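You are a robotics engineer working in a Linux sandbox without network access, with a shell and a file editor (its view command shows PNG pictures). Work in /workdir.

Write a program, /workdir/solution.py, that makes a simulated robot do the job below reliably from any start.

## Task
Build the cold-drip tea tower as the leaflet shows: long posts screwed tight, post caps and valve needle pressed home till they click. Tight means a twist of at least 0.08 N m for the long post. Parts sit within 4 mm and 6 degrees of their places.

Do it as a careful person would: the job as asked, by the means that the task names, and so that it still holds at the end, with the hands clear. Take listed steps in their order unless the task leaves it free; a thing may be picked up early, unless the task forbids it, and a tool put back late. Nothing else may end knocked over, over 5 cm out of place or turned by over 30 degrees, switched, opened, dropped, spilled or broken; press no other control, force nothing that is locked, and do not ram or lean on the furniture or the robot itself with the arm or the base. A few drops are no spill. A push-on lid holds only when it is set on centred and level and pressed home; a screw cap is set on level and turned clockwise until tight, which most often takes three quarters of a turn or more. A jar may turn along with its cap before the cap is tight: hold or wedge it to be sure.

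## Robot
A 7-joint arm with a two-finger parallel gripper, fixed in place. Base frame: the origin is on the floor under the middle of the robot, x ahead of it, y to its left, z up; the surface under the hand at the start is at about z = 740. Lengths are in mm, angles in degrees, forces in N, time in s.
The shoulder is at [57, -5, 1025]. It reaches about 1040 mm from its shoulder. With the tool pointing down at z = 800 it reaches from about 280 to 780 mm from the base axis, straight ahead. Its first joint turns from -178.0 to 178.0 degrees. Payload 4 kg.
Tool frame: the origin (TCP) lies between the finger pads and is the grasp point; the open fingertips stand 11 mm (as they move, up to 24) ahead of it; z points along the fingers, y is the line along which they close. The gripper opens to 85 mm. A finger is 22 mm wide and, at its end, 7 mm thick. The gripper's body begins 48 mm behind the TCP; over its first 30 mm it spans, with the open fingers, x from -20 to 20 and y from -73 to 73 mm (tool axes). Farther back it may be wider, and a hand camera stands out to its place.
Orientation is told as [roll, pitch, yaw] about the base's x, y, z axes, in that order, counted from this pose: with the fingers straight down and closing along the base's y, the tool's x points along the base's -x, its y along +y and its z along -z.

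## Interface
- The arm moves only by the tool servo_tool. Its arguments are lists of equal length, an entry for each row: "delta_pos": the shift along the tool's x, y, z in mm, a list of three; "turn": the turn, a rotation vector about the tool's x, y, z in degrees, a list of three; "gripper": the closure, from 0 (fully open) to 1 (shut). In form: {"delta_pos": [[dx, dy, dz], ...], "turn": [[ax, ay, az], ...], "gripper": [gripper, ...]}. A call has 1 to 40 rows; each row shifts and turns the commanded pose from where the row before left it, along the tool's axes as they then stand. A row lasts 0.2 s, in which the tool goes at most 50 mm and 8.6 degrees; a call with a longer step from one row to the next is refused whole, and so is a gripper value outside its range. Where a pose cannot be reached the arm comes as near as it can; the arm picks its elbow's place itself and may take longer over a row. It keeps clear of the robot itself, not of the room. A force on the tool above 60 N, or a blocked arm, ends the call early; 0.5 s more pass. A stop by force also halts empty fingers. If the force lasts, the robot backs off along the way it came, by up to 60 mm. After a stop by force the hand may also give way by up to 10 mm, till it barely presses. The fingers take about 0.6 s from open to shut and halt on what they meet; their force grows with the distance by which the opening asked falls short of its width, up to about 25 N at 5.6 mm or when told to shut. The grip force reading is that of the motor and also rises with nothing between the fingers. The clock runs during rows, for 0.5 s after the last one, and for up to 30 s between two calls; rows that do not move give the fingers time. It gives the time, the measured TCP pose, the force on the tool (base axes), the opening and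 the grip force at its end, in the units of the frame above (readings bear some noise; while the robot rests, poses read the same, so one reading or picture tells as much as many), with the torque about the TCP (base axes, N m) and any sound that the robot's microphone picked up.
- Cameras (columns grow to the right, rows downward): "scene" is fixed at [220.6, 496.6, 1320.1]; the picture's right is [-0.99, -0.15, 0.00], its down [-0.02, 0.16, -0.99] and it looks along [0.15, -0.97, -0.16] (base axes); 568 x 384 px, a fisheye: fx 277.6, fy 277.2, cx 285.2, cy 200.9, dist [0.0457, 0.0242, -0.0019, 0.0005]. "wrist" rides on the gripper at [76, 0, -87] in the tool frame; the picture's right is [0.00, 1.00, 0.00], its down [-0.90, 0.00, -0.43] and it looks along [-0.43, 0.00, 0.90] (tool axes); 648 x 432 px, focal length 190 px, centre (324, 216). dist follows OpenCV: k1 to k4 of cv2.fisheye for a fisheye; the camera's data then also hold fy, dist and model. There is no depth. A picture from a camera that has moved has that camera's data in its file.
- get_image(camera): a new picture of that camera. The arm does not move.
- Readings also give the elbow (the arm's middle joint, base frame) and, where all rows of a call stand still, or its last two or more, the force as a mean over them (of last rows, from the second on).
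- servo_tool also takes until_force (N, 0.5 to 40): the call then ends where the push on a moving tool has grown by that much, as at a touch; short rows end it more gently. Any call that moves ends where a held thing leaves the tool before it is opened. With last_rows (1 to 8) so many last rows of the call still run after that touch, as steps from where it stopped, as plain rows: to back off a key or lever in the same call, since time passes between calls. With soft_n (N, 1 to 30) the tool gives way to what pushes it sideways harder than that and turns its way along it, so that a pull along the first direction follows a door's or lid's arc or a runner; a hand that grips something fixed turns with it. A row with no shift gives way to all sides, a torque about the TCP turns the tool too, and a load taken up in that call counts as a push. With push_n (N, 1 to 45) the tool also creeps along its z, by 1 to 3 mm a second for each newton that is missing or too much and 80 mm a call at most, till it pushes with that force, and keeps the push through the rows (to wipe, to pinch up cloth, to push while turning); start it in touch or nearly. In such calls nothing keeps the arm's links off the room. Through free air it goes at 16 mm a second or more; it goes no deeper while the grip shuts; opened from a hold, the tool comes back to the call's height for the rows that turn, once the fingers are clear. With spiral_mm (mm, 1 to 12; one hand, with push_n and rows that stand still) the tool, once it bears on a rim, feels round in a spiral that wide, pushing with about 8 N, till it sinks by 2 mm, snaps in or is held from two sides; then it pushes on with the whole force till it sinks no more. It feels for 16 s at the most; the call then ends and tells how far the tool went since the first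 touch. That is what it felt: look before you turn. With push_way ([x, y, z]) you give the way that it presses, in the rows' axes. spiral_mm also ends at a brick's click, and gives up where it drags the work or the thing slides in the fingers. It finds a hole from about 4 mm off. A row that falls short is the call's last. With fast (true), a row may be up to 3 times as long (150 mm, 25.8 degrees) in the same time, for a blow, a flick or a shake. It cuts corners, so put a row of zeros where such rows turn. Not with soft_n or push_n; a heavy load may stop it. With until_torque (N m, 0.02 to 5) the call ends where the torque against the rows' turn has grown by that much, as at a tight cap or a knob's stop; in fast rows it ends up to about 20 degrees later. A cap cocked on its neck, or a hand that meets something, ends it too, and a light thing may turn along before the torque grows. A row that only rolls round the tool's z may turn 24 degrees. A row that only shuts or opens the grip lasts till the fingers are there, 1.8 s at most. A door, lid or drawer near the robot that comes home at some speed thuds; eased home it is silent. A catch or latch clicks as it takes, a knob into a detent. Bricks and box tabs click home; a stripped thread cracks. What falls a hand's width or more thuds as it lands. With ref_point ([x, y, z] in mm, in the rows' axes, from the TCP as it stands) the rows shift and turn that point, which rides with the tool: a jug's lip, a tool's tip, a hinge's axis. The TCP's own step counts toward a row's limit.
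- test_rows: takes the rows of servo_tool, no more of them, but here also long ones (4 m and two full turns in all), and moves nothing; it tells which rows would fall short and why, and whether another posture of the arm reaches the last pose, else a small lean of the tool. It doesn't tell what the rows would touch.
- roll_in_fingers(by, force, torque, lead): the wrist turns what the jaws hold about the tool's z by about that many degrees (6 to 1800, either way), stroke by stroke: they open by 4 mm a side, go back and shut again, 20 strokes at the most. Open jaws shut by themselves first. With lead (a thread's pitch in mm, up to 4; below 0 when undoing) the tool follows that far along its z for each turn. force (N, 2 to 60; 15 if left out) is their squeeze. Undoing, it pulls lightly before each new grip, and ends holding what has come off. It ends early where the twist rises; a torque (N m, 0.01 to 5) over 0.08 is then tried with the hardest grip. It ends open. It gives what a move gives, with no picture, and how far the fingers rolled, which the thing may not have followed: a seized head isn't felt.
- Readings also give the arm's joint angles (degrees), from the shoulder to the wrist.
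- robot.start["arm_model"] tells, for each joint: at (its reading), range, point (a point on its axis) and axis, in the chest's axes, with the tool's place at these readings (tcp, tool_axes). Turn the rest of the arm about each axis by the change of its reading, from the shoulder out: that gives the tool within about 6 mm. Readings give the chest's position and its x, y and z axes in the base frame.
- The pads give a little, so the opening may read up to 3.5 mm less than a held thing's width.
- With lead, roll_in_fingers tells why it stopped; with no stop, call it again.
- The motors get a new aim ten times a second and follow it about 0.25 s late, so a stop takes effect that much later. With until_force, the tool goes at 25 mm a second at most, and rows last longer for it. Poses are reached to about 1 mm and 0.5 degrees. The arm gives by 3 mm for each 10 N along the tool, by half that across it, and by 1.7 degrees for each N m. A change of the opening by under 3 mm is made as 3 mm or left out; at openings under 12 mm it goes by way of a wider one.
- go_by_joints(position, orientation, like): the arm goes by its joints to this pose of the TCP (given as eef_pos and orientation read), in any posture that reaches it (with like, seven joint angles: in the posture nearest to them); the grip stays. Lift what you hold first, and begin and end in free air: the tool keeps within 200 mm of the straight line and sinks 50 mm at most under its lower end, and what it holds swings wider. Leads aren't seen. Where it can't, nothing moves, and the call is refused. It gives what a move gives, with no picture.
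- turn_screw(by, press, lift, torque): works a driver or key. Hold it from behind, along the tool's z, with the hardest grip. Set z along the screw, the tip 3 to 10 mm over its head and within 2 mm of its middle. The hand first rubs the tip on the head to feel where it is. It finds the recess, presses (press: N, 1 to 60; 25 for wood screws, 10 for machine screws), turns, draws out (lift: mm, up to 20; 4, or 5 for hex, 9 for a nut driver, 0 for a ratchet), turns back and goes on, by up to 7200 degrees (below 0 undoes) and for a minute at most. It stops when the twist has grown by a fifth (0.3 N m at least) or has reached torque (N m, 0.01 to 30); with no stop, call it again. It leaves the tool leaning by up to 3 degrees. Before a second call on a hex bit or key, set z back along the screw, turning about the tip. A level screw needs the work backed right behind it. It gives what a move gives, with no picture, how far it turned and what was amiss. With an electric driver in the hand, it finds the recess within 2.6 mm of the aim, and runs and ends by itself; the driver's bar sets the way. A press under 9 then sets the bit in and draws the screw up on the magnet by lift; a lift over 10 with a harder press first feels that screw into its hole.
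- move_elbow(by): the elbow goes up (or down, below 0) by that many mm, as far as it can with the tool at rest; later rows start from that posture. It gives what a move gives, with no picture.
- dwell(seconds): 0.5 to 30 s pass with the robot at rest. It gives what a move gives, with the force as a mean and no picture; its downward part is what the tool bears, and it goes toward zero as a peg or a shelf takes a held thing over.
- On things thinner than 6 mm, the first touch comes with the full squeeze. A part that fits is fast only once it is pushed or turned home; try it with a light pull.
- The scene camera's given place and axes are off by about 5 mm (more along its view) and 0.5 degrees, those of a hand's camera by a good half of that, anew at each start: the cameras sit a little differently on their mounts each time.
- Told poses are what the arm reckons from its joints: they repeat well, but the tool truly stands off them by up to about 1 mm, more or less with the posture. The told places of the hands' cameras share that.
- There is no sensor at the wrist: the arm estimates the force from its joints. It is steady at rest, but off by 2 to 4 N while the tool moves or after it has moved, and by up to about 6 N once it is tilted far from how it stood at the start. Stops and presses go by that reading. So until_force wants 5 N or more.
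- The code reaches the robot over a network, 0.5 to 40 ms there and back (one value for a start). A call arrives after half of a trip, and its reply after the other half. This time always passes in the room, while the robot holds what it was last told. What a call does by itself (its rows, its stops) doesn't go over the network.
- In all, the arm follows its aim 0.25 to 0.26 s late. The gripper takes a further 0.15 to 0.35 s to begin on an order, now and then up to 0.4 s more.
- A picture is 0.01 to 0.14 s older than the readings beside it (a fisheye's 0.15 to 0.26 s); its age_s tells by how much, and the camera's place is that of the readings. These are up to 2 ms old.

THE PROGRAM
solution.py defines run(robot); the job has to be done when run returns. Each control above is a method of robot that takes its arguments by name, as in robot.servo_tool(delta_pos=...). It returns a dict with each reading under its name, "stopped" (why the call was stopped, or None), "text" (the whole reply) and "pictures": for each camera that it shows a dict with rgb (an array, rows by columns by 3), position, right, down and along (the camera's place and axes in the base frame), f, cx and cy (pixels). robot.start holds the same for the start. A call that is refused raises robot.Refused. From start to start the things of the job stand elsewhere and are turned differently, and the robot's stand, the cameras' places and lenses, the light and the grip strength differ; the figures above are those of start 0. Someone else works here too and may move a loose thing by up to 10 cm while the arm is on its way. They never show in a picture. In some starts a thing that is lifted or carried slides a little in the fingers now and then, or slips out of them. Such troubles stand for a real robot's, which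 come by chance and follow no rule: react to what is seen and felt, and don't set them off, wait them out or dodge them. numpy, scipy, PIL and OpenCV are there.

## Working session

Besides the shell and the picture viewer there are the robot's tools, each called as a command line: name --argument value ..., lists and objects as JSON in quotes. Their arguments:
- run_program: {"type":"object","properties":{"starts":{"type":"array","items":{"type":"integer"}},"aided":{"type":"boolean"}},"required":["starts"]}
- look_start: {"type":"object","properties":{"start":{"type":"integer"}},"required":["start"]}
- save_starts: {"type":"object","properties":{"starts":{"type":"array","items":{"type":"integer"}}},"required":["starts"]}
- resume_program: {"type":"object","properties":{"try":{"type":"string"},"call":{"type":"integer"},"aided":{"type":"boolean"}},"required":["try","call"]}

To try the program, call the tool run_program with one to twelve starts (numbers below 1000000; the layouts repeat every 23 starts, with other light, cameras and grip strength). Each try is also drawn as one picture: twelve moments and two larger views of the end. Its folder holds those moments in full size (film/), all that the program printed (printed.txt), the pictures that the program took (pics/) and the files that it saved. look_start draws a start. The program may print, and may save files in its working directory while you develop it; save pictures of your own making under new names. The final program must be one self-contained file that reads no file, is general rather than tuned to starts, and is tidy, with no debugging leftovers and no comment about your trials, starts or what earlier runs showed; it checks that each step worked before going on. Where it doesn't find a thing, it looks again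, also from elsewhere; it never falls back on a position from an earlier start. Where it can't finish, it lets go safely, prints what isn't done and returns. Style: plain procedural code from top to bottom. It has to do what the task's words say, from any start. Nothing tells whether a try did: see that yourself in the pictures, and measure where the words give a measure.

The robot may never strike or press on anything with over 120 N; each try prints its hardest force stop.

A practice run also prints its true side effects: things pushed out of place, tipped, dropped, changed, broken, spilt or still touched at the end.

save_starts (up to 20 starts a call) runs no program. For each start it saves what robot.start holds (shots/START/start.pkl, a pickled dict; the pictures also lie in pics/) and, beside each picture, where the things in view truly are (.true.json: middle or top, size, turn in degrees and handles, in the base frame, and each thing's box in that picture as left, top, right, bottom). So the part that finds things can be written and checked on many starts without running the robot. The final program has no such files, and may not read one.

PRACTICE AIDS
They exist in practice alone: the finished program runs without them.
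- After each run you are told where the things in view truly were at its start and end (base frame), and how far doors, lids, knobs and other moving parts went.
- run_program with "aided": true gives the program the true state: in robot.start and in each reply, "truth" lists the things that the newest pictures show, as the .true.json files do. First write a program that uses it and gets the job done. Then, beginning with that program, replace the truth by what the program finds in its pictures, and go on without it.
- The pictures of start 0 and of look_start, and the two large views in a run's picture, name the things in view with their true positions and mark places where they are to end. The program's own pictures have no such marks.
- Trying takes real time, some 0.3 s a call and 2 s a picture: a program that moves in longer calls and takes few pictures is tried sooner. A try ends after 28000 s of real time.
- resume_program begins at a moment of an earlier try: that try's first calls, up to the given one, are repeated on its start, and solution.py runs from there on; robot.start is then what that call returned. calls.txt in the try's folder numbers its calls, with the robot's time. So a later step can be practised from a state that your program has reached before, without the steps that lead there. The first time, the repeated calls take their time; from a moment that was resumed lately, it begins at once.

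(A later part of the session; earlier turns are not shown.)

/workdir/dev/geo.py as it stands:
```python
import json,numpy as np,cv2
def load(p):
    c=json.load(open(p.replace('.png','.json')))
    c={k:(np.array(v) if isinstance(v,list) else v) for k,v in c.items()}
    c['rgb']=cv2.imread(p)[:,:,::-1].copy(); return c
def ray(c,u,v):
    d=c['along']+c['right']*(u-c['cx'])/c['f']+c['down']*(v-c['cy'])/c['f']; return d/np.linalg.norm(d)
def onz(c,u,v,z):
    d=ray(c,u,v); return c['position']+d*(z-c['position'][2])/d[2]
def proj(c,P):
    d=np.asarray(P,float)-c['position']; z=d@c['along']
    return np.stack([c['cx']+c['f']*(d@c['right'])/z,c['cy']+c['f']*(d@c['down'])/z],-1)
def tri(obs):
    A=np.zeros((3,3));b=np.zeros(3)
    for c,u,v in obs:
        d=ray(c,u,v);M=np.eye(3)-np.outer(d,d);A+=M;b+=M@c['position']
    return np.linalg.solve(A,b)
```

```bash
cd /workdir; cat src/a_head.py src/b_fit.py
```

```text
"""Builds the cold-drip tea tower in the order of its leaflet.

Every part is known as a stack of round segments. The program finds the parts by colour and
outline in the wrist camera's pictures, measures each held part and its seat in the same picture,
lowers it under a force guard and looks at the result. Lengths are in mm, angles in degrees.
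A pose is a 4 x 4 matrix; a part's origin is the middle of its foot and its z is its axis.
"""
import itertools
from functools import cache
from types import SimpleNamespace

import cv2
import numpy as np
from scipy.spatial.transform import Rotation

TABLE = 740.0
RACK_FLOOR, RACK_TOP, HOLDER_FLOOR = TABLE + 6, TABLE + 30, TABLE + 8
UP = np.array([0.0, 0.0, 1.0])
POST_CIRCLE = 66.0
POST_PLACES = [(POST_CIRCLE * np.cos(a), POST_CIRCLE * np.sin(a)) for a in np.radians([90, 210, 330])]


def segment(z0, z1, r0, r1=None, bore=0.0, at=(0.0, 0.0)):
    """A round piece from height z0 (radius r0) to z1 (radius r1); without a radius it is a hole."""
    return SimpleNamespace(z0=z0, z1=z1, r0=r0, r1=r0 if r1 is None else r1, bore=bore, at=np.array(at))


def post(shoulder, top):
    return [segment(0, shoulder, 7.94), segment(shoulder, top - 2.3, 3.95), segment(top - 2.3, top, 3.95, 2.5)]


def plug(spigot, radius, bore):
    return [segment(0, 7.2, spigot), segment(7.2, 15.9, radius), segment(15.9, 17, radius, radius - 1, bore)]


SHAPES = {
    'base': [segment(3, 23.3, 94.5), segment(24, 29, 43, bore=39.9), segment(24, 24, 0, bore=39.9)]
            + [segment(24, 34.7, 2.7, at=place) for place in POST_PLACES],
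    'ring': [segment(0, 15, 80, bore=26), segment(0, 0, 0, bore=26)]
            + [segment(0, 15, 0, bore=4.4, at=place) for place in POST_PLACES],
    'long post': post(134, 162),
    'short post': post(66, 91),
    'needle': [segment(0, 4, 2.3, 3.95), segment(4, 116, 3.95), segment(116, 118, 3.95, 2.9)],
    'carafe': [segment(0, 31, 38), segment(31, 56, 38, 24), segment(56, 78, 24, bore=20.4)],
    'leaf glass': [segment(0, 9.5, 6.8), segment(9.5, 54, 24.8), segment(54, 72, 29.7, bore=21.5)],
    'water glass': [segment(0, 9.5, 6.8), segment(9.5, 40, 24.8), segment(40, 94, 29.7, bore=26)],
    'funnel': [segment(0, 7.2, 19.4), segment(7.2, 16.7, 26.85), segment(7.7, 7.7, 0, bore=4.8)],
    'spreader': plug(20.5, 28.6, 8.8),
    'lid': plug(24.8, 30.05, 8.35),
    'filter': [segment(0, 4, 18.5, 20.7), segment(4, 72, 3.9), segment(72, 74, 3.9, 2.5)],
    'ice grid': [segment(0, 4, 23, 25.1), segment(4, 64.7, 7.4), segment(64.7, 66, 7.4, 6.5, bore=4.4)],
    'cap': [segment(0, 12, 9.5), segment(12, 15.5, 9.5, 8.6), segment(15.5, 18.5, 8.6, 6.4), segment(18.5, 20.5, 6.4, 3)],
}
SHAPES['base marks'] = SHAPES['base'][3:]
SHAPES['ring marks'] = [segment(15, 15, 0, bore=4.4, at=place) for place in POST_PLACES]
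RACKED = ('long post', 'short post', 'needle')
DISCS = ('funnel', 'spreader', 'lid')
SPOUTED = ('leaf glass', 'water glass')
GLASSES = ('carafe', *SPOUTED)
SNUG = ('long post', 'short post', 'ring', 'cap')

state = SimpleNamespace()


# ---------------------------------------------------------------- geometry

def pose_of(position=(0, 0, 0), rotation=np.eye(3)):
    pose = np.eye(4)
    pose[:3, :3], pose[:3, 3] = rotation, position
    return pose


def turn_by(vector):
    return Rotation.from_rotvec(np.asarray(vector, float), degrees=True).as_matrix()


def turn_of(rotation):
    return Rotation.from_matrix(rotation).as_rotvec(degrees=True)


def standing(x, y, z=TABLE, yaw=0.0):
    return pose_of((x, y, z), turn_by([0, 0, yaw]))


def carried(pose, points):
    return np.asarray(points, float) @ pose[:3, :3].T + pose[:3, 3]


def shifted(pose, shift):
    return pose_of(shift) @ pose


def nudged(pose, step, frame):
    """The pose moved by step: a shift along the frame's axes and a turn about them."""
    return frame @ pose_of(step[:3], turn_by(step[3:])) @ np.linalg.inv(frame) @ pose


def unit(vectors):
    return vectors / (np.linalg.norm(vectors, axis=-1, keepdims=True) + 1e-12)


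def lean_of(pose):
    return np.degrees(np.arccos(np.clip(pose[2, 2], -1, 1)))


def yaw_of(pose):
    return np.degrees(np.arctan2(pose[1, 0], pose[0, 0]))


def wrapped(angle, period=360.0):
    return (angle + period / 2) % period - period / 2


def finger_reach(opening):
    """How far the fingertips stand ahead of the TCP."""
    return min(24.5, np.sqrt(57.15 ** 2 - (opening / 2 - 5.2) ** 2) - 32.3)


# ---------------------------------------------------------------- outlines in pictures

def view_of(picture, tool, opening):
    """A picture with its gradients and its camera's pose."""
    axes = np.stack([picture['right'], picture['down'], picture['along']], 1)
    told = pose_of(picture['position'], Rotation.from_matrix(axes).as_matrix())
    image = cv2.GaussianBlur(picture['rgb'].astype(np.float32), (0, 0), 0.6)
    linear = cv2.GaussianBlur(picture['rgb'].astype(np.float32) ** 2 / 255, (0, 0), 0.6)
    light = cv2.GaussianBlur(linear, (0, 0), 8.0) + 15
    slope = [cv2.Scharr(linear, cv2.CV_32F, *axis) / 32 / light for axis in ((1, 0), (0, 1))]
    slope = [2.2 * s - 1.2 * s.mean(2, keepdims=True) for s in slope]  # hue tells more than shading does
    noise = max(float(np.median(np.linalg.norm(slope[0][:230], axis=2))), 0.014)
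    view = SimpleNamespace(told=told, told_f=picture['f'], centre=np.array([picture['cx'], picture['cy']]) - 0.5,
                           image=image, slope=[s / noise for s in slope], tool=tool, opening=opening, masks={})
    correct_camera(view)
    return view


def correct_camera(view):
    view.camera = view.told @ pose_of(state.mount[:3], turn_by(state.mount[3:6]))
    view.f = view.told_f * (1 + state.mount[6] / 100)


def in_camera(view, points):
    return (points - view.camera[:3, 3]) @ view.camera[:3, :3]


def project(view, points):
    local = in_camera(view, points)
    return view.centre + view.f * local[..., :2] / np.maximum(local[..., 2:], 1.0)


def sample(image, pixels, how=cv2.INTER_LINEAR):
    grid = pixels.reshape(-1, pixels.shape[-2], 2).astype(np.float32)
    return cv2.remap(image, grid, None, how).reshape(pixels.shape[:-1] + image.shape[2:])


def behind_shape(points, eye, shape, pose, margin):
    """Which points a shape, grown by the margin, hides from the eye."""
    inverse = np.linalg.inv(pose)
    start = carried(inverse, points)
    way = carried(inverse, eye) - start + 1e-9
    hidden = np.zeros(len(points), bool)
    for piece in shape:
        if not piece.r0:
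            continue
        ends = (np.array([[piece.z0 - margin], [piece.z1 + margin]]) - start[:, 2]) / way[:, 2]
        first, last = np.clip(np.sort(ends, 0), 0, 1)
        side = start[:, :2] - piece.at
        nearest = np.clip(-(side * way[:, :2]).sum(1) / (way[:, :2] ** 2).sum(1), first, last)
        along = np.stack([nearest, first, last])
        radii = np.linalg.norm(side + along[..., None] * way[:, :2], axis=2)
        outside = np.interp(start[:, 2] + along * way[:, 2], [piece.z0, piece.z1], [piece.r0, piece.r1])
        hidden |= (last > first) & (radii < outside + margin).any(0) & (radii.max(0) > piece.bore - margin)
    return hidden


def gripper_boxes(opening):
    """Fingers, links and body as boxes (lowest corner, highest corner) in the tool's frame."""
    half, tip = opening / 2, finger_reach(opening)
    right = [((-11.5, half, tip - 38), (11.5, half + 8, tip + 0.5)),
             ((-9, half + 7, tip - 40), (9, half + 15, tip - 6)),
             ((-19, max(half - 6, 5), tip - 56), (19, half + 32, tip - 37)),
             ((-20, max(half / 2 - 4, 5), -60), (20, min(half + 50, 73), tip - 54)),
             ((-20, 20, -95), (20, 66 + half / 6, -48))]
    left = [((lo[0], -hi[1], lo[2]), (hi[0], -lo[1], hi[2])) for lo, hi in right]
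    return np.array(right + left + [((-20, -40, -100), (20, 40, -47)), ((-38, -38, -145), (38, 38, -99))], float)


def behind_gripper(view, points):
    inverse = np.linalg.inv(view.tool)
    start = carried(inverse, points)[:, None, None]
    way = carried(inverse, view.camera[:3, 3]) - start + 1e-9
    ends = (gripper_boxes(view.opening) - start) / way
    return (np.maximum(ends.min(2).max(2), 0) < np.minimum(ends.max(2).min(2), 1)).any(1)


def in_sight(view, points, covers=(), border=4):
    """Which points lie in the picture, hidden neither by the gripper nor by the covering (name, pose) pairs."""
    pixels = project(view, points)
    size = np.array(view.image.shape[1::-1])
    seen = (pixels > border).all(1) & (pixels < size - border).all(1) & (in_camera(view, points)[:, 2] > 20)
    seen &= ~behind_gripper(view, points)
    for name, pose in covers:
        seen &= ~behind_shape(points, view.camera[:3, 3], SHAPES[name], pose, 0.7)
    return seen


def outline(view, name, pose, covers=(), spacing=2.0):
    """The visible points of a part's rims and flanks, the outline's normals in the picture, and the points whose
    motion they show. For a slim piece these lie on its axis, since its width tells nothing sure of its distance."""
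    shape = SHAPES[name]
    eye = carried(np.linalg.inv(pose), view.camera[:3, 3])
    gap = spacing * np.linalg.norm(eye - [0, 0, shape[-1].z1 / 2]) / view.f
    middles, spokes, ways, rims = [], [], [], set()
    for piece in shape:
        for z, radius in ((piece.z0, piece.r0 or piece.bore), (piece.z1, piece.r1), (piece.z1, piece.bore)):
            if radius:
                rims.add((*piece.at, z, radius))
        if piece.r0 and piece.z1 - piece.z0 > 5:
            z = np.arange(piece.z0 + gap / 2, piece.z1, gap * (3 if piece.z1 - piece.z0 > 5 * piece.r0 else 1))
            flare = (piece.r1 - piece.r0) / (piece.z1 - piece.z0)
            side = eye[:2] - piece.at
            cosine = (piece.r0 + flare * (eye[2] - piece.z0)) / np.linalg.norm(side)
            if abs(cosine) < 0.98:
                for angle in np.arctan2(side[1], side[0]) + np.array([-1, 1]) * np.arccos(cosine):
                    out = np.array([np.cos(angle), np.sin(angle), 0])
                    middles.append(np.c_[np.tile(piece.at, (len(z), 1)), z])
                    spokes.append((piece.r0 + flare * (z[:, None] - piece.z0)) * out)
                    ways.append(np.tile(flare * out + UP, (len(z), 1)))
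    for x, y, z, radius in sorted(rims):
        angle = np.linspace(0, 2 * np.pi, int(np.clip(2 * np.pi * radius / gap, 16, 160)), endpoint=False)
        middles.append(np.tile([x, y, z], (len(angle), 1)))
        spokes.append(radius * np.c_[np.cos(angle), np.sin(angle), 0 * angle])
        ways.append(np.cross(UP, spokes[-1]))
    middles, spokes, ways = map(np.concatenate, (middles, spokes, ways))
    points = carried(pose, middles + spokes)
    movers = carried(pose, middles + spokes * (np.linalg.norm(spokes, axis=1, keepdims=True) > 10))
    seen = in_sight(view, points, covers)
    on_bore = np.isclose(np.linalg.norm(spokes, axis=1), shape[-1].bore)
    if name not in GLASSES:
        seen &= ~behind_shape(points, view.camera[:3, 3], shape, pose, -0.15) | on_bore & (name == 'funnel' and eye[2] > 40)
    if name in RACKED and pose[2, 2] > 0.9 and pose[2, 3] < RACK_FLOOR + 8:
        seen &= points[:, 2] > RACK_TOP
    if name in ('cap', 'lid', 'spreader'):  # rounded rims show only in the silhouette
        seen &= on_bore | ~behind_shape(2 * points - view.camera[:3, 3], view.camera[:3, 3], shape, pose, -0.3)
    along = unit(project(view, points + 0.1 * unit(ways) @ pose[:3, :3].T) - project(view, points))[seen]
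    return points[seen], np.stack([along[:, 1], -along[:, 0]], 1), movers[seen]


def edge_strength(view, pixels, normals, how=cv2.INTER_LINEAR):
    """The change of colour across the normals, in units of the picture's noise."""
    across = sum(sample(view.slope[k], pixels, how) * normals[..., k:k + 1] for k in (0, 1))
    return np.sqrt((across ** 2).sum(-1))


def nearest_edges(view, points, normals, window):
    """How far each outline point lies from the picture's edge along its normal, and that edge's weight."""
    offsets = np.arange(-window - 0.5, window + 0.51, 0.5)
    pixels = project(view, points)[:, None] + offsets[:, None] * normals[:, None]
    strength = edge_strength(view, pixels, normals[:, None], cv2.INTER_CUBIC)
    before, here, after = strength[:, :-2], strength[:, 1:-1], strength[:, 2:]
    merit = ((here >= before) & (here > after)) * np.sqrt(here) * np.exp(-0.5 * (offsets[1:-1] / window) ** 2)
    pick = np.arange(len(points)), merit.argmax(1)
    before, here, after = before[pick], here[pick], after[pick]
    distance = offsets[1:-1][pick[1]] + 0.25 * (after - before) / np.maximum(2 * here - before - after, 1e-6)
    weight = (merit[pick] > 0) * np.clip((here - 1.5) / 4.0, 0, 1)
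    return np.where(weight > 0, distance, 0.0), weight


def pixel_rates(view, points, normals, frame):
    """Pixels along the normals for each mm of shift and each degree of turn in the frame."""
    local = in_camera(view, points)
    rate = np.c_[normals, -(normals * local[:, :2]).sum(1) / local[:, 2]] * (view.f / local[:, 2:])
    rate = rate @ view.camera[:3, :3].T
    turning = np.radians(np.cross(points - frame[:3, 3], rate))
    return np.c_[rate @ frame[:3, :3], turning @ frame[:3, :3]]


def match_weights(distance, weight, window):
    """Weights that shut out edges far from the outline; neighbouring points count as partly one."""
    return 2.0 * weight / (1 + (distance / (0.3 * window + 0.05)) ** 2)


def fit_together(views, parts, spread, frame, covers=(), windows=(3, 2, 1.5, 1, 1), first=np.zeros(6)):
    """Moves the outlines of (name, pose) pairs as one body onto the pictures' edges, beginning at a first step.

    spread says how far the body may be off in the six ways of the frame (0: not at all).
    Gives the step in these six ways and the share of the outlines that lies on an edge.
    """
    stiffness = 1 / np.maximum(spread, 1e-3) ** 2
    gone, drawn_at, share = first, np.inf, 0.0
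    for window in windows:
        if abs(gone - drawn_at).max() > 0.7:
            drawn_at, undo = gone, np.linalg.inv(nudged(np.eye(4), gone, frame))
            lines = [(view, *outline(view, name, nudged(pose, gone, frame), [cover for cover in covers if cover[1] is not pose]))
                     for view in views for name, pose in parts]
            lines = [line for line in lines if len(line[1])]
        if sum(len(line[1]) for line in lines) < 12:
            return gone, 0.0
        since = nudged(undo, gone, frame)
        rate = np.concatenate([pixel_rates(view, carried(since, movers), normals, frame) for view, _, normals, movers in lines])
        distance, weight = np.hstack([nearest_edges(view, carried(since, points), normals, window) for view, points, normals, _ in lines])
        step = np.zeros(6)
        for _ in range(4):
            weighted = rate.T * match_weights(distance - rate @ step, weight, window)
            step = np.linalg.solve(weighted @ rate + np.diag(stiffness), weighted @ distance - stiffness * gone)
        gone = gone + step
        share = float(np.mean(np.minimum(2 * weight, 1) * (abs(distance - rate @ step) < 0.7)))
    return gone, share


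def step_between(pose, other, frame):
    move = np.linalg.inv(frame) @ other @ np.linalg.inv(pose) @ frame
    return np.r_[move[:3, 3], turn_of(move[:3, :3])]


def fit(views, name, pose, spread, frame=None, covers=(), windows=(3, 2, 1.5, 1, 1), first=None):
    """Fits one part that is expected at the pose, beginning there or at a first pose. Gives its pose and share."""
    frame = pose_of(pose[:3, 3]) if frame is None else frame
    first = step_between(pose, pose if first is None else first, frame)
    step, share = fit_together(views, [(name, pose)], np.array(spread, float), frame, covers, windows, first)
    return nudged(pose, step, frame), share


def outline_scores(views, name, pose, moves, covers=()):
    """How well the part's outline lies on edges after each of the moves (poses applied in the base frame)."""
    total, count = np.zeros(len(moves)), 0
    for view in views:
        points, normals, _ = outline(view, name, pose, covers, spacing=3.0)
        if len(points):
            moved = points @ moves[:, :3, :3].transpose(0, 2, 1) + moves[:, None, :3, 3]
            strength = edge_strength(view, project(view, moved), normals[None])
            total += (strength ** 2 / (strength ** 2 + 16)).sum(1)
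            count += len(points)
    return total / max(count, 30)


def grid_steps(ranges):
    """All steps that combine the given values; ranges maps one of the six ways to its values."""
    steps = np.zeros((int(np.prod([len(values) for values in ranges.values()])), 6))
    for way, values in zip(ranges, np.meshgrid(*ranges.values())):
        steps[:, way] = values.ravel()
    return steps


def moves_in(frame, steps):
    moves = np.tile(np.eye(4), (len(steps), 1, 1))
    moves[:, :3, :3], moves[:, :3, 3] = turn_by(steps[:, 3:]), steps[:, :3]
    return frame @ moves @ np.linalg.inv(frame)


def span(reach, step):
    return np.arange(-round(reach / step), round(reach / step) + 1) * step


def search(views, name, pose, ranges, frame=None, covers=()):
    """The pose on a grid round the given one whose outline lies best on edges, with its score."""
    moves = moves_in(pose_of(pose[:3, 3]) if frame is None else frame, grid_steps(ranges))
    scores = outline_scores(views, name, pose, moves, covers)
    return moves[scores.argmax()] @ pose, float(scores.max())


def calibrate(views, parts, sideways):
    """Finds the camera's true mount and focal length from standing parts; its sideways shift, which may be
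    as large as given, shows only in views from several sides."""
    names, poses = [name for name, _ in parts], [pose for _, pose in parts]
    spread = np.r_[sideways, 3, 3, 0.4, 0.4, 0.4, 0.7, np.full(3 * len(parts), 30)]
    for window in (6, 5, 4, 4, 3, 3, 2, 1.5, 1, 1):
        rates, distances, weights = [], [], []
        for view in views:
            for k, name in enumerate(names):
                points, normals, _ = outline(view, name, poses[k])
                if len(points):
                    rate = np.zeros((len(points), len(spread)))
                    rate[:, :6] = -pixel_rates(view, points, normals, view.camera)
                    rate[:, 6] = ((project(view, points) - view.centre) * normals).sum(1) / 100
                    rate[:, 7 + 3 * k:10 + 3 * k] = pixel_rates(view, points, normals, pose_of(poses[k][:3, 3]))[:, [0, 1, 5]]
                    distance, weight = nearest_edges(view, points, normals, window)
                    rates.append(rate)
                    distances.append(distance)
                    weights.append(weight)
        rate, distance, weight = map(np.concatenate, (rates, distances, weights))
        gone = np.r_[state.mount, np.zeros(3 * len(parts))]
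        step = np.zeros(len(spread))
        for _ in range(4):
            weighted = rate.T * match_weights(distance - rate @ step, weight, window)
            step = np.linalg.solve(weighted @ rate + np.diag(spread ** -2), weighted @ distance - gone / spread ** 2)
        state.mount = state.mount + step[:7]
        for k, (x, y, yaw) in enumerate(step[7:].reshape(-1, 3)):
            poses[k] = nudged(poses[k], np.array([x, y, 0, 0, 0, yaw]), pose_of(poses[k][:3, 3]))
        for view in views:
            correct_camera(view)
    return poses, float(np.median(abs(distance - rate @ step)[weight > 0.5]))
```

```bash
cd /workdir; cat dev/z_dev.py dev/off.py dev/build.py; ls -la runs/049_start115/pics | tail -8; cat runs/049_start115/printed.txt | head
```

```text
import pickle, base64, zlib, time
np.set_printoptions(precision=2, suppress=True, linewidth=200)
DOWN4 = pose_of(rotation=DOWN)
CALLS = [0]
RESUME = None
def P6(p): return np.r_[p[:3,3],turn_of(p[:3,:3])]
def AX(p): return np.r_[p[:3,3],np.degrees(p[:2,2])]
def note(*a):
    with open('log.txt', 'a') as f: _print('[%d]' % CALLS[0], *[round(float(x), 2) if isinstance(x, (float, np.floating)) else x for x in a], file=f)
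_print = print
def print(*a):
    note('PRINT', *a); _print(*a)
def heard(reply):
    if reply is getattr(state, 'last_heard', None): return
    state.last_heard = reply
    for l in reply.get('text', '').split('\n'):
        if 'sound' in l or 'heard' in l or 'click' in l or 'thud' in l: note('    SOUND', l[:200])
    if reply.get('stopped') and 'as much as was asked' not in reply['stopped']: note('    STOP', reply['stopped'][:200])
class Counting:
    def __init__(s, r): s.r = r; s.start = r.start; s.Refused = r.Refused
    def __getattr__(s, n):
        f = getattr(s.r, n)
        def g(**k):
            CALLS[0] += 1
            forced = n == 'servo_tool' and sabotage(k)
            q = f(**k)
            if forced: q = dict(q, stopped='FORCED: the held thing left the tool')
            if n != 'get_image':
                with open('moves.txt', 'a') as m: _print(CALLS[0], n, len(k.get('turn', ())), q['time_s'], q['eef_pos'], q['orientation'], 'J', q['joint angles'], 'E', q['elbow'], 'F', q['wrist_force'], q['gripper_width'], q['stopped'],
                                                         [l for l in q['text'].split('\n') if 'short' in l or 'reach' in l], file=m)
            if 'truth' in q: TRUTH.append((CALLS[0], q['truth']))
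            return q
        return g
TRUTH = []
DROP_RATE, DROP_SALT, DROP_STEPS = 0.0, 0, None
SAB = dict(step=-1, wait=None, count=0)
def sabotage(k):
    if not state.held or state.closure < 1 or 'until_force' in k: SAB['count'] = 0; return False
    if SAB['step'] != state.done:
        rng = np.random.default_rng([int(state.base.pose[0, 3] // 7), state.done, DROP_SALT])
        armed = rng.random() < DROP_RATE and (DROP_STEPS is None or state.done in DROP_STEPS)
        SAB.update(step=state.done, wait=(2 if rng.random() < .92 else 3) if armed else None, rng=rng)
    SAB['count'] += 1
    n = len(k['gripper'])
    if SAB['wait'] is None or SAB['count'] < SAB['wait'] or n < 4: return False
    row = min(n - 2, SAB['rng'].integers(2, 6)) if SAB['wait'] == 2 else SAB['rng'].integers(1, max(2, n - 4))
    SAB['wait'] = None
    for key in ('delta_pos', 'turn'): k[key] = k[key][:row + 2] + [[0, 0, 0]] * 2
    k['gripper'] = [1.0 if i < row - 1 else max(0, 1 - (GRIPS[state.held.name][1] + 6) / 85) for i in range(len(k['turn']))]
    return True
RECORDS = []
def record(guess, views):
    RECORDS.append(dict(name=guess.name, at=pose_of(middle_of(guess.name, guess.pose)), guess=guess, views=[(v.told, v.told_f, v.centre, v.opening) for v in views], call=CALLS[0],
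                        things=pickle.loads(pickle.dumps(state.things)), fixtures=list(state.fixtures), truth=[]))
    pickle.dump((RECORDS, state.mount, state.table_hue, state.area), open('drops.pkl', 'wb'))
    note('  guess', guess.name, middle_of(guess.name, guess.pose).round(), round(lean_of(guess.pose)), guess.likeness)
def checkpoint():
    d = {k: v for k, v in vars(state).items() if k not in ('robot', 'reply', 'options', 'last_heard', 'tool', 'opening', 'first_views')}
    pickle.dump((CALLS[0], d), open('ck_%02d.pkl' % state.done, 'wb'))
def restore():
    if RESUME is None: return False
    CALLS[0], d = pickle.loads(zlib.decompress(base64.b64decode(RESUME)))
    vars(state).update(d)
    pass  # EXTRA
    return True
_run = run
def run(robot):
    t = time.process_time()
    try: _run(Counting(robot))
    finally:
        if TRUTH: pickle.dump(TRUTH, open('truth.pkl', 'wb'))
        print('END done', state.done, 'cpu %.0f' % (time.process_time() - t), 'time', state.reply['time_s'], 'MB', __import__('resource').getrusage(0).ru_maxrss // 1024)
# offline helpers
import sys,glob,json,os,pickle
sys.path.insert(0,'/workdir/dev')
import geo
for f in sorted(glob.glob('/workdir/src/[a-y]_*.py')): exec(compile(open(f).read(),f,'exec'),globals())
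note=lambda *a:print(*a)
heard=lambda r:0
np.set_printoptions(precision=2,suppress=True,linewidth=170)
state.mount=np.zeros(7);state.first_views=[];state.maybe_there=[];state.setbacks=0
MOUNT=pose_of([76.35,0,-86.0],np.array([[0,1,0],[-.9026,0,-.4305],[-.4305,0,.9026]]).T)
def V(path,opening=85):
    c=geo.load(path);v=view_of(c,None,opening);v.tool=v.told@np.linalg.inv(MOUNT);v.path=path;return v
def pics(run): return sorted(glob.glob(f'/workdir/runs/{run}/pics/*wrist.png'))
def overlay(v,parts,sc=4,pad=12,covers=(),box=None):
    O=[outline(v,n,p,covers) for n,p in parts];Q=[project(v,o[0]) for o in O]
    A=np.concatenate(Q+[np.zeros((0,2))])
    if box is not None: lo,hi=np.array(box[:2]),np.array(box[2:])
    elif len(A): lo=np.maximum(A.min(0)-pad,0).astype(int);hi=np.minimum(A.max(0)+pad,[648,432]).astype(int)
    else: lo,hi=np.array([0,0]),np.array([648,432])
    im=v.image[lo[1]:hi[1],lo[0]:hi[0],::-1];im=np.clip(255*(im/np.percentile(im,99.5))**.8,0,255).astype(np.uint8)
    if sc>20: sc=sc/max(im.shape[:2])
    im=cv2.resize(im,None,fx=sc,fy=sc,interpolation=cv2.INTER_CUBIC)
    for (P,N,_),q in zip(O,Q):
        if not len(P): continue
        d,w=nearest_edges(v,P,N,1)
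        for p,dd,ww in zip(q,d,w): cv2.circle(im,tuple(np.round(((p-lo+.5)*sc-.5)*16).astype(int)),14,(0,255,0) if ww>.3 and abs(dd)<.7 else (0,0,255),-1,cv2.LINE_AA,4)
    return im
def sheet(ims,out,cols=4):
    rows=[]
    for k in range(0,len(ims),cols):
        r=ims[k:k+cols];h=max(i.shape[0] for i in r);rows.append(np.hstack([np.pad(i,((0,h-i.shape[0]+3),(0,3),(0,0))) for i in r]))
    w=max(r.shape[1] for r in rows);cv2.imwrite(out,np.vstack([np.pad(r,((0,0),(0,w-r.shape[1]),(0,0))) for r in rows]))
def P6(p): return np.r_[p[:3,3],turn_of(p[:3,:3])]
def AX(p): return np.r_[p[:3,3],np.degrees(p[:2,2])]
def dims(views,name,pose,covers=(),wins=(2,1.5,1,1),free=np.array([3,3,0,0,0,1])):
    """per-rim dz, dr; poses: one pose, or a list with one for each view"""
    shape=SHAPES[name];out={}
    poses=pose if isinstance(pose,list) else [fit(views,name,pose,free,covers=covers)[0]]*len(views)
    for v,pose in zip(views,poses):
        P,N,_=outline(v,name,pose,covers,spacing=1.0)
        if not len(P): continue
        L=carried(np.linalg.inv(pose),P);d,w=nearest_edges(v,P,N,wins[0]);J=pixel_rates(v,P,N,pose)
        for i in range(len(P)):
            key=None
            for s in shape:
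                o=L[i,:2]-s.at;r=np.linalg.norm(o)
                for z,rr in ((s.z0,s.r0),(s.z1,s.r1),(s.z0,s.bore),(s.z1,s.bore)):
                    if rr and abs(r-rr)<1e-3 and abs(L[i,2]-z)<1e-3: key=('rim',z,rr);oo=o/r
                if key is None and s.r0 and s.z0<L[i,2]<s.z1 and abs(r-np.interp(L[i,2],[s.z0,s.z1],[s.r0,s.r1]))<1e-3: key=('limb',s.z0,s.r0);oo=o/r
            out.setdefault(key,[]).append([J[i,2],J[i,:2]@oo,d[i],w[i]])
    print(name,P6(poses[0]))
    for k in sorted(out):
        a=np.array(out[k]);x=np.zeros(2)
        for it in range(8):
            W=a[:,3]/(1+((a[:,2]-a[:,:2]@x)/.35)**2);H=(a[:,:2].T*W)@a[:,:2]+np.eye(2)*.3
            x=np.linalg.solve(H,(a[:,:2].T*W)@a[:,2])
        print('  ',k,'n',len(a),'good %.2f'%W.mean(),'z %.2f r %.2f'%(k[1]+x[0],k[2]+x[1]),'sd',np.sqrt(np.diag(np.linalg.inv(H)))*.7)
    return poses[0]
NAMES={'tower base':'base','shelf ring':'ring','glass carafe':'carafe','carafe funnel':'funnel','short leaf glass':'leaf glass','tall water glass':'water glass','stemmed leaf filter':'filter','drip spreader':'spreader','ice grid':'ice grid','wooden lid':'lid','post cap':'cap','long post':'long post','short post':'short post','glass holder':'holder'}
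def truth_of(run):
    t=pickle.load(open(f'/workdir/runs/{run}/truth.pkl','rb'))+json.load(open(f'/workdir/shots/{int(run.split("start")[1])%23}/pics/000_wrist.true.json'))['things']+json.load(open(f'/workdir/shots/{int(run.split("start")[1])%23}/pics/000_scene.true.json'))['things']
    out=[]
    for x in t:
        n=NAMES.get(x['name'])
        if n and not any(o.name==n and np.linalg.norm(o.c-x['centre'])<5 for o in out):
            out.append(SimpleNamespace(name=n,c=np.array(x['centre']),tilt=x['tilt'],yaw=x['yaw'],pose=standing(*x['centre'][:2],x['foot_top_z'][0],x['yaw'])))
    return out
SURVEYS=[os.path.basename(r) for r in sorted(glob.glob('/workdir/runs/014_*')) if os.path.exists(r+'/truth.pkl')]
def CK(run,step):
    c,d=pickle.load(open(glob.glob(f'/workdir/runs/{run}*/ck_{step:02d}.pkl')[0],'rb'));vars(state).update(d);state.base=next(t for t in state.things if t.name=='base');return c
def PV(run,call,opening=85):
    f=[p for p in sorted(glob.glob(f'/workdir/runs/{run}*/pics/*wrist.png')) if int(os.path.basename(p).split('_')[0])>=call]
    return V(min(f,key=lambda p:int(os.path.basename(p).split('_')[0])),opening)
def TR(run,call,name=None):
    T=pickle.load(open(glob.glob(f'/workdir/runs/{run}*/truth.pkl')[0],'rb'));t=min(T,key=lambda a:abs(a[0]-call))[1]
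    return [(x['name'],x['centre'],x['tilt'],x['yaw'],x['foot_top_z']) for x in t if name is None or name in x['name']]
def raw(v,box,sc=4):
    im=v.image[box[1]:box[3],box[0]:box[2],::-1];im=np.clip(255*(im/np.percentile(im,99.5))**.7,0,255).astype(np.uint8)
    return cv2.resize(im,None,fx=sc,fy=sc,interpolation=cv2.INTER_CUBIC)
def PV(run,call,opening=85):
    d=glob.glob(f'/workdir/runs/{run}*')[0]
    calls=[int(l.split()[0]) for l in open(d+'/calls.txt') if 'get_image' in l]
    f=sorted(glob.glob(d+'/pics/*wrist.png'),key=lambda p:int(os.path.basename(p).split('_')[0]))
    n=min(len(f)-1,len(calls));f=f[-n:];calls=calls[-n:]
    return V(f[int(np.argmin(abs(np.array(calls)-call)))],opening)
import re
def calls(run,step):
    f=glob.glob(f'/workdir/runs/{run}*')[0];t=open(f+'/log.txt' if os.path.exists(f+'/log.txt') else f+'/printed.txt').read()
    t=t.split(f'STEP {step} ')[1].split('STEP')[0];out={}
    for c,k in re.findall(r'\[(\d+)\] +(\w+)',t): out.setdefault(k,[]).append(int(c))
    w=re.findall(r'way \[([^\]]*)\].*open ([\d.]+) tilt ([\d.]+)',t)[-1]
    return out,np.array(w[0].split(),float),float(w[1]),float(w[2])
def PV(run,call,opening=85):
    d=glob.glob(f'/workdir/runs/{run}*')[0]
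    calls=[int(l.split()[0]) for l in open(d+'/calls.txt') if 'get_image' in l]
    f=sorted([p for p in glob.glob(d+'/pics/*.png') if not os.path.basename(p).startswith('000')],key=lambda p:int(os.path.basename(p).split('_')[0]))
    n=min(len(f),len(calls));f=f[-n:];calls=calls[-n:]
    return V(f[int(np.argmin(abs(np.array(calls)-call)))],opening)
def DROPS(prefix='027'):
    out=[]
    for d in sorted(glob.glob(f'/workdir/runs/{prefix}*/drops.pkl')):
        run=d.split('/')[-2];L,mount,hue,area=pickle.load(open(d,'rb'))
        files=sorted(glob.glob(f'/workdir/runs/{run}/pics/*wrist.png'));P=np.array([json.load(open(f[:-4]+'.json'))['position'] for f in files])
        for x in L:
            x['files']=[files[np.linalg.norm(P-t[0][:3,3],axis=1).argmin()] for t in x['views']]
            x.update(run=run,mount=mount,hue=hue,area=area);out.append(SimpleNamespace(**x))
    return out
def USE(d):
    state.mount,state.table_hue,state.area,state.things,state.fixtures,state.held=d.mount,d.hue,d.area,list(d.things),[f for f in d.fixtures],None
    state.base=next(t for t in state.things if t.name=='base')
    return [V(f) for f in d.files]
# build.py [dev|final] [run step]
import sys,glob,pickle,zlib,base64,re
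src=''.join(open(f).read() for f in sorted(glob.glob('/workdir/src/*.py')))
if sys.argv[1]=='dev':
    dev=open('/workdir/dev/z_dev.py').read()
    if len(sys.argv)>2:
        b=open(glob.glob(f'/workdir/runs/{sys.argv[2]}*/ck_{int(sys.argv[3]):02d}.pkl')[0],'rb').read()
        dev=dev.replace('RESUME = None','RESUME = %r'%base64.b64encode(zlib.compress(b)).decode());print('resume at call',pickle.loads(b)[0])
    import os
    if os.environ.get('DROP'): dev=dev.replace('DROP_STEPS = 0.0, 0, None','DROP_STEPS = '+os.environ['DROP'])
    if os.environ.get('EXTRA'): dev=dev.replace('pass  # EXTRA',os.environ['EXTRA'])
    src+=dev
else:
    src=src.replace("    if not restore():  # dev\n            straighten_arm()\n            survey()","    straighten_arm()\n        survey()")
    src=''.join(l for l in src.splitlines(True) if not l.rstrip().endswith('# dev') and not l.lstrip().startswith('note('))
compile(src,'solution.py','exec')
open('/workdir/solution.py','w').write(src)
-rw-r--r-- 1 agent agent    199 Jan  1  1970 177_wrist.json
-rw-r--r-- 1 agent agent 451169 Jan  1  1970 177_wrist.png
-rw-r--r-- 1 agent agent    200 Jan  1  1970 180_wrist.json
-rw-r--r-- 1 agent agent 478620 Jan  1  1970 180_wrist.png
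-rw-r--r-- 1 agent agent    198 Jan  1  1970 184_wrist.json
-rw-r--r-- 1 agent agent 452017 Jan  1  1970 184_wrist.png
-rw-r--r-- 1 agent agent    200 Jan  1  1970 189_wrist.json
-rw-r--r-- 1 agent agent 442541 Jan  1  1970 189_wrist.png
```

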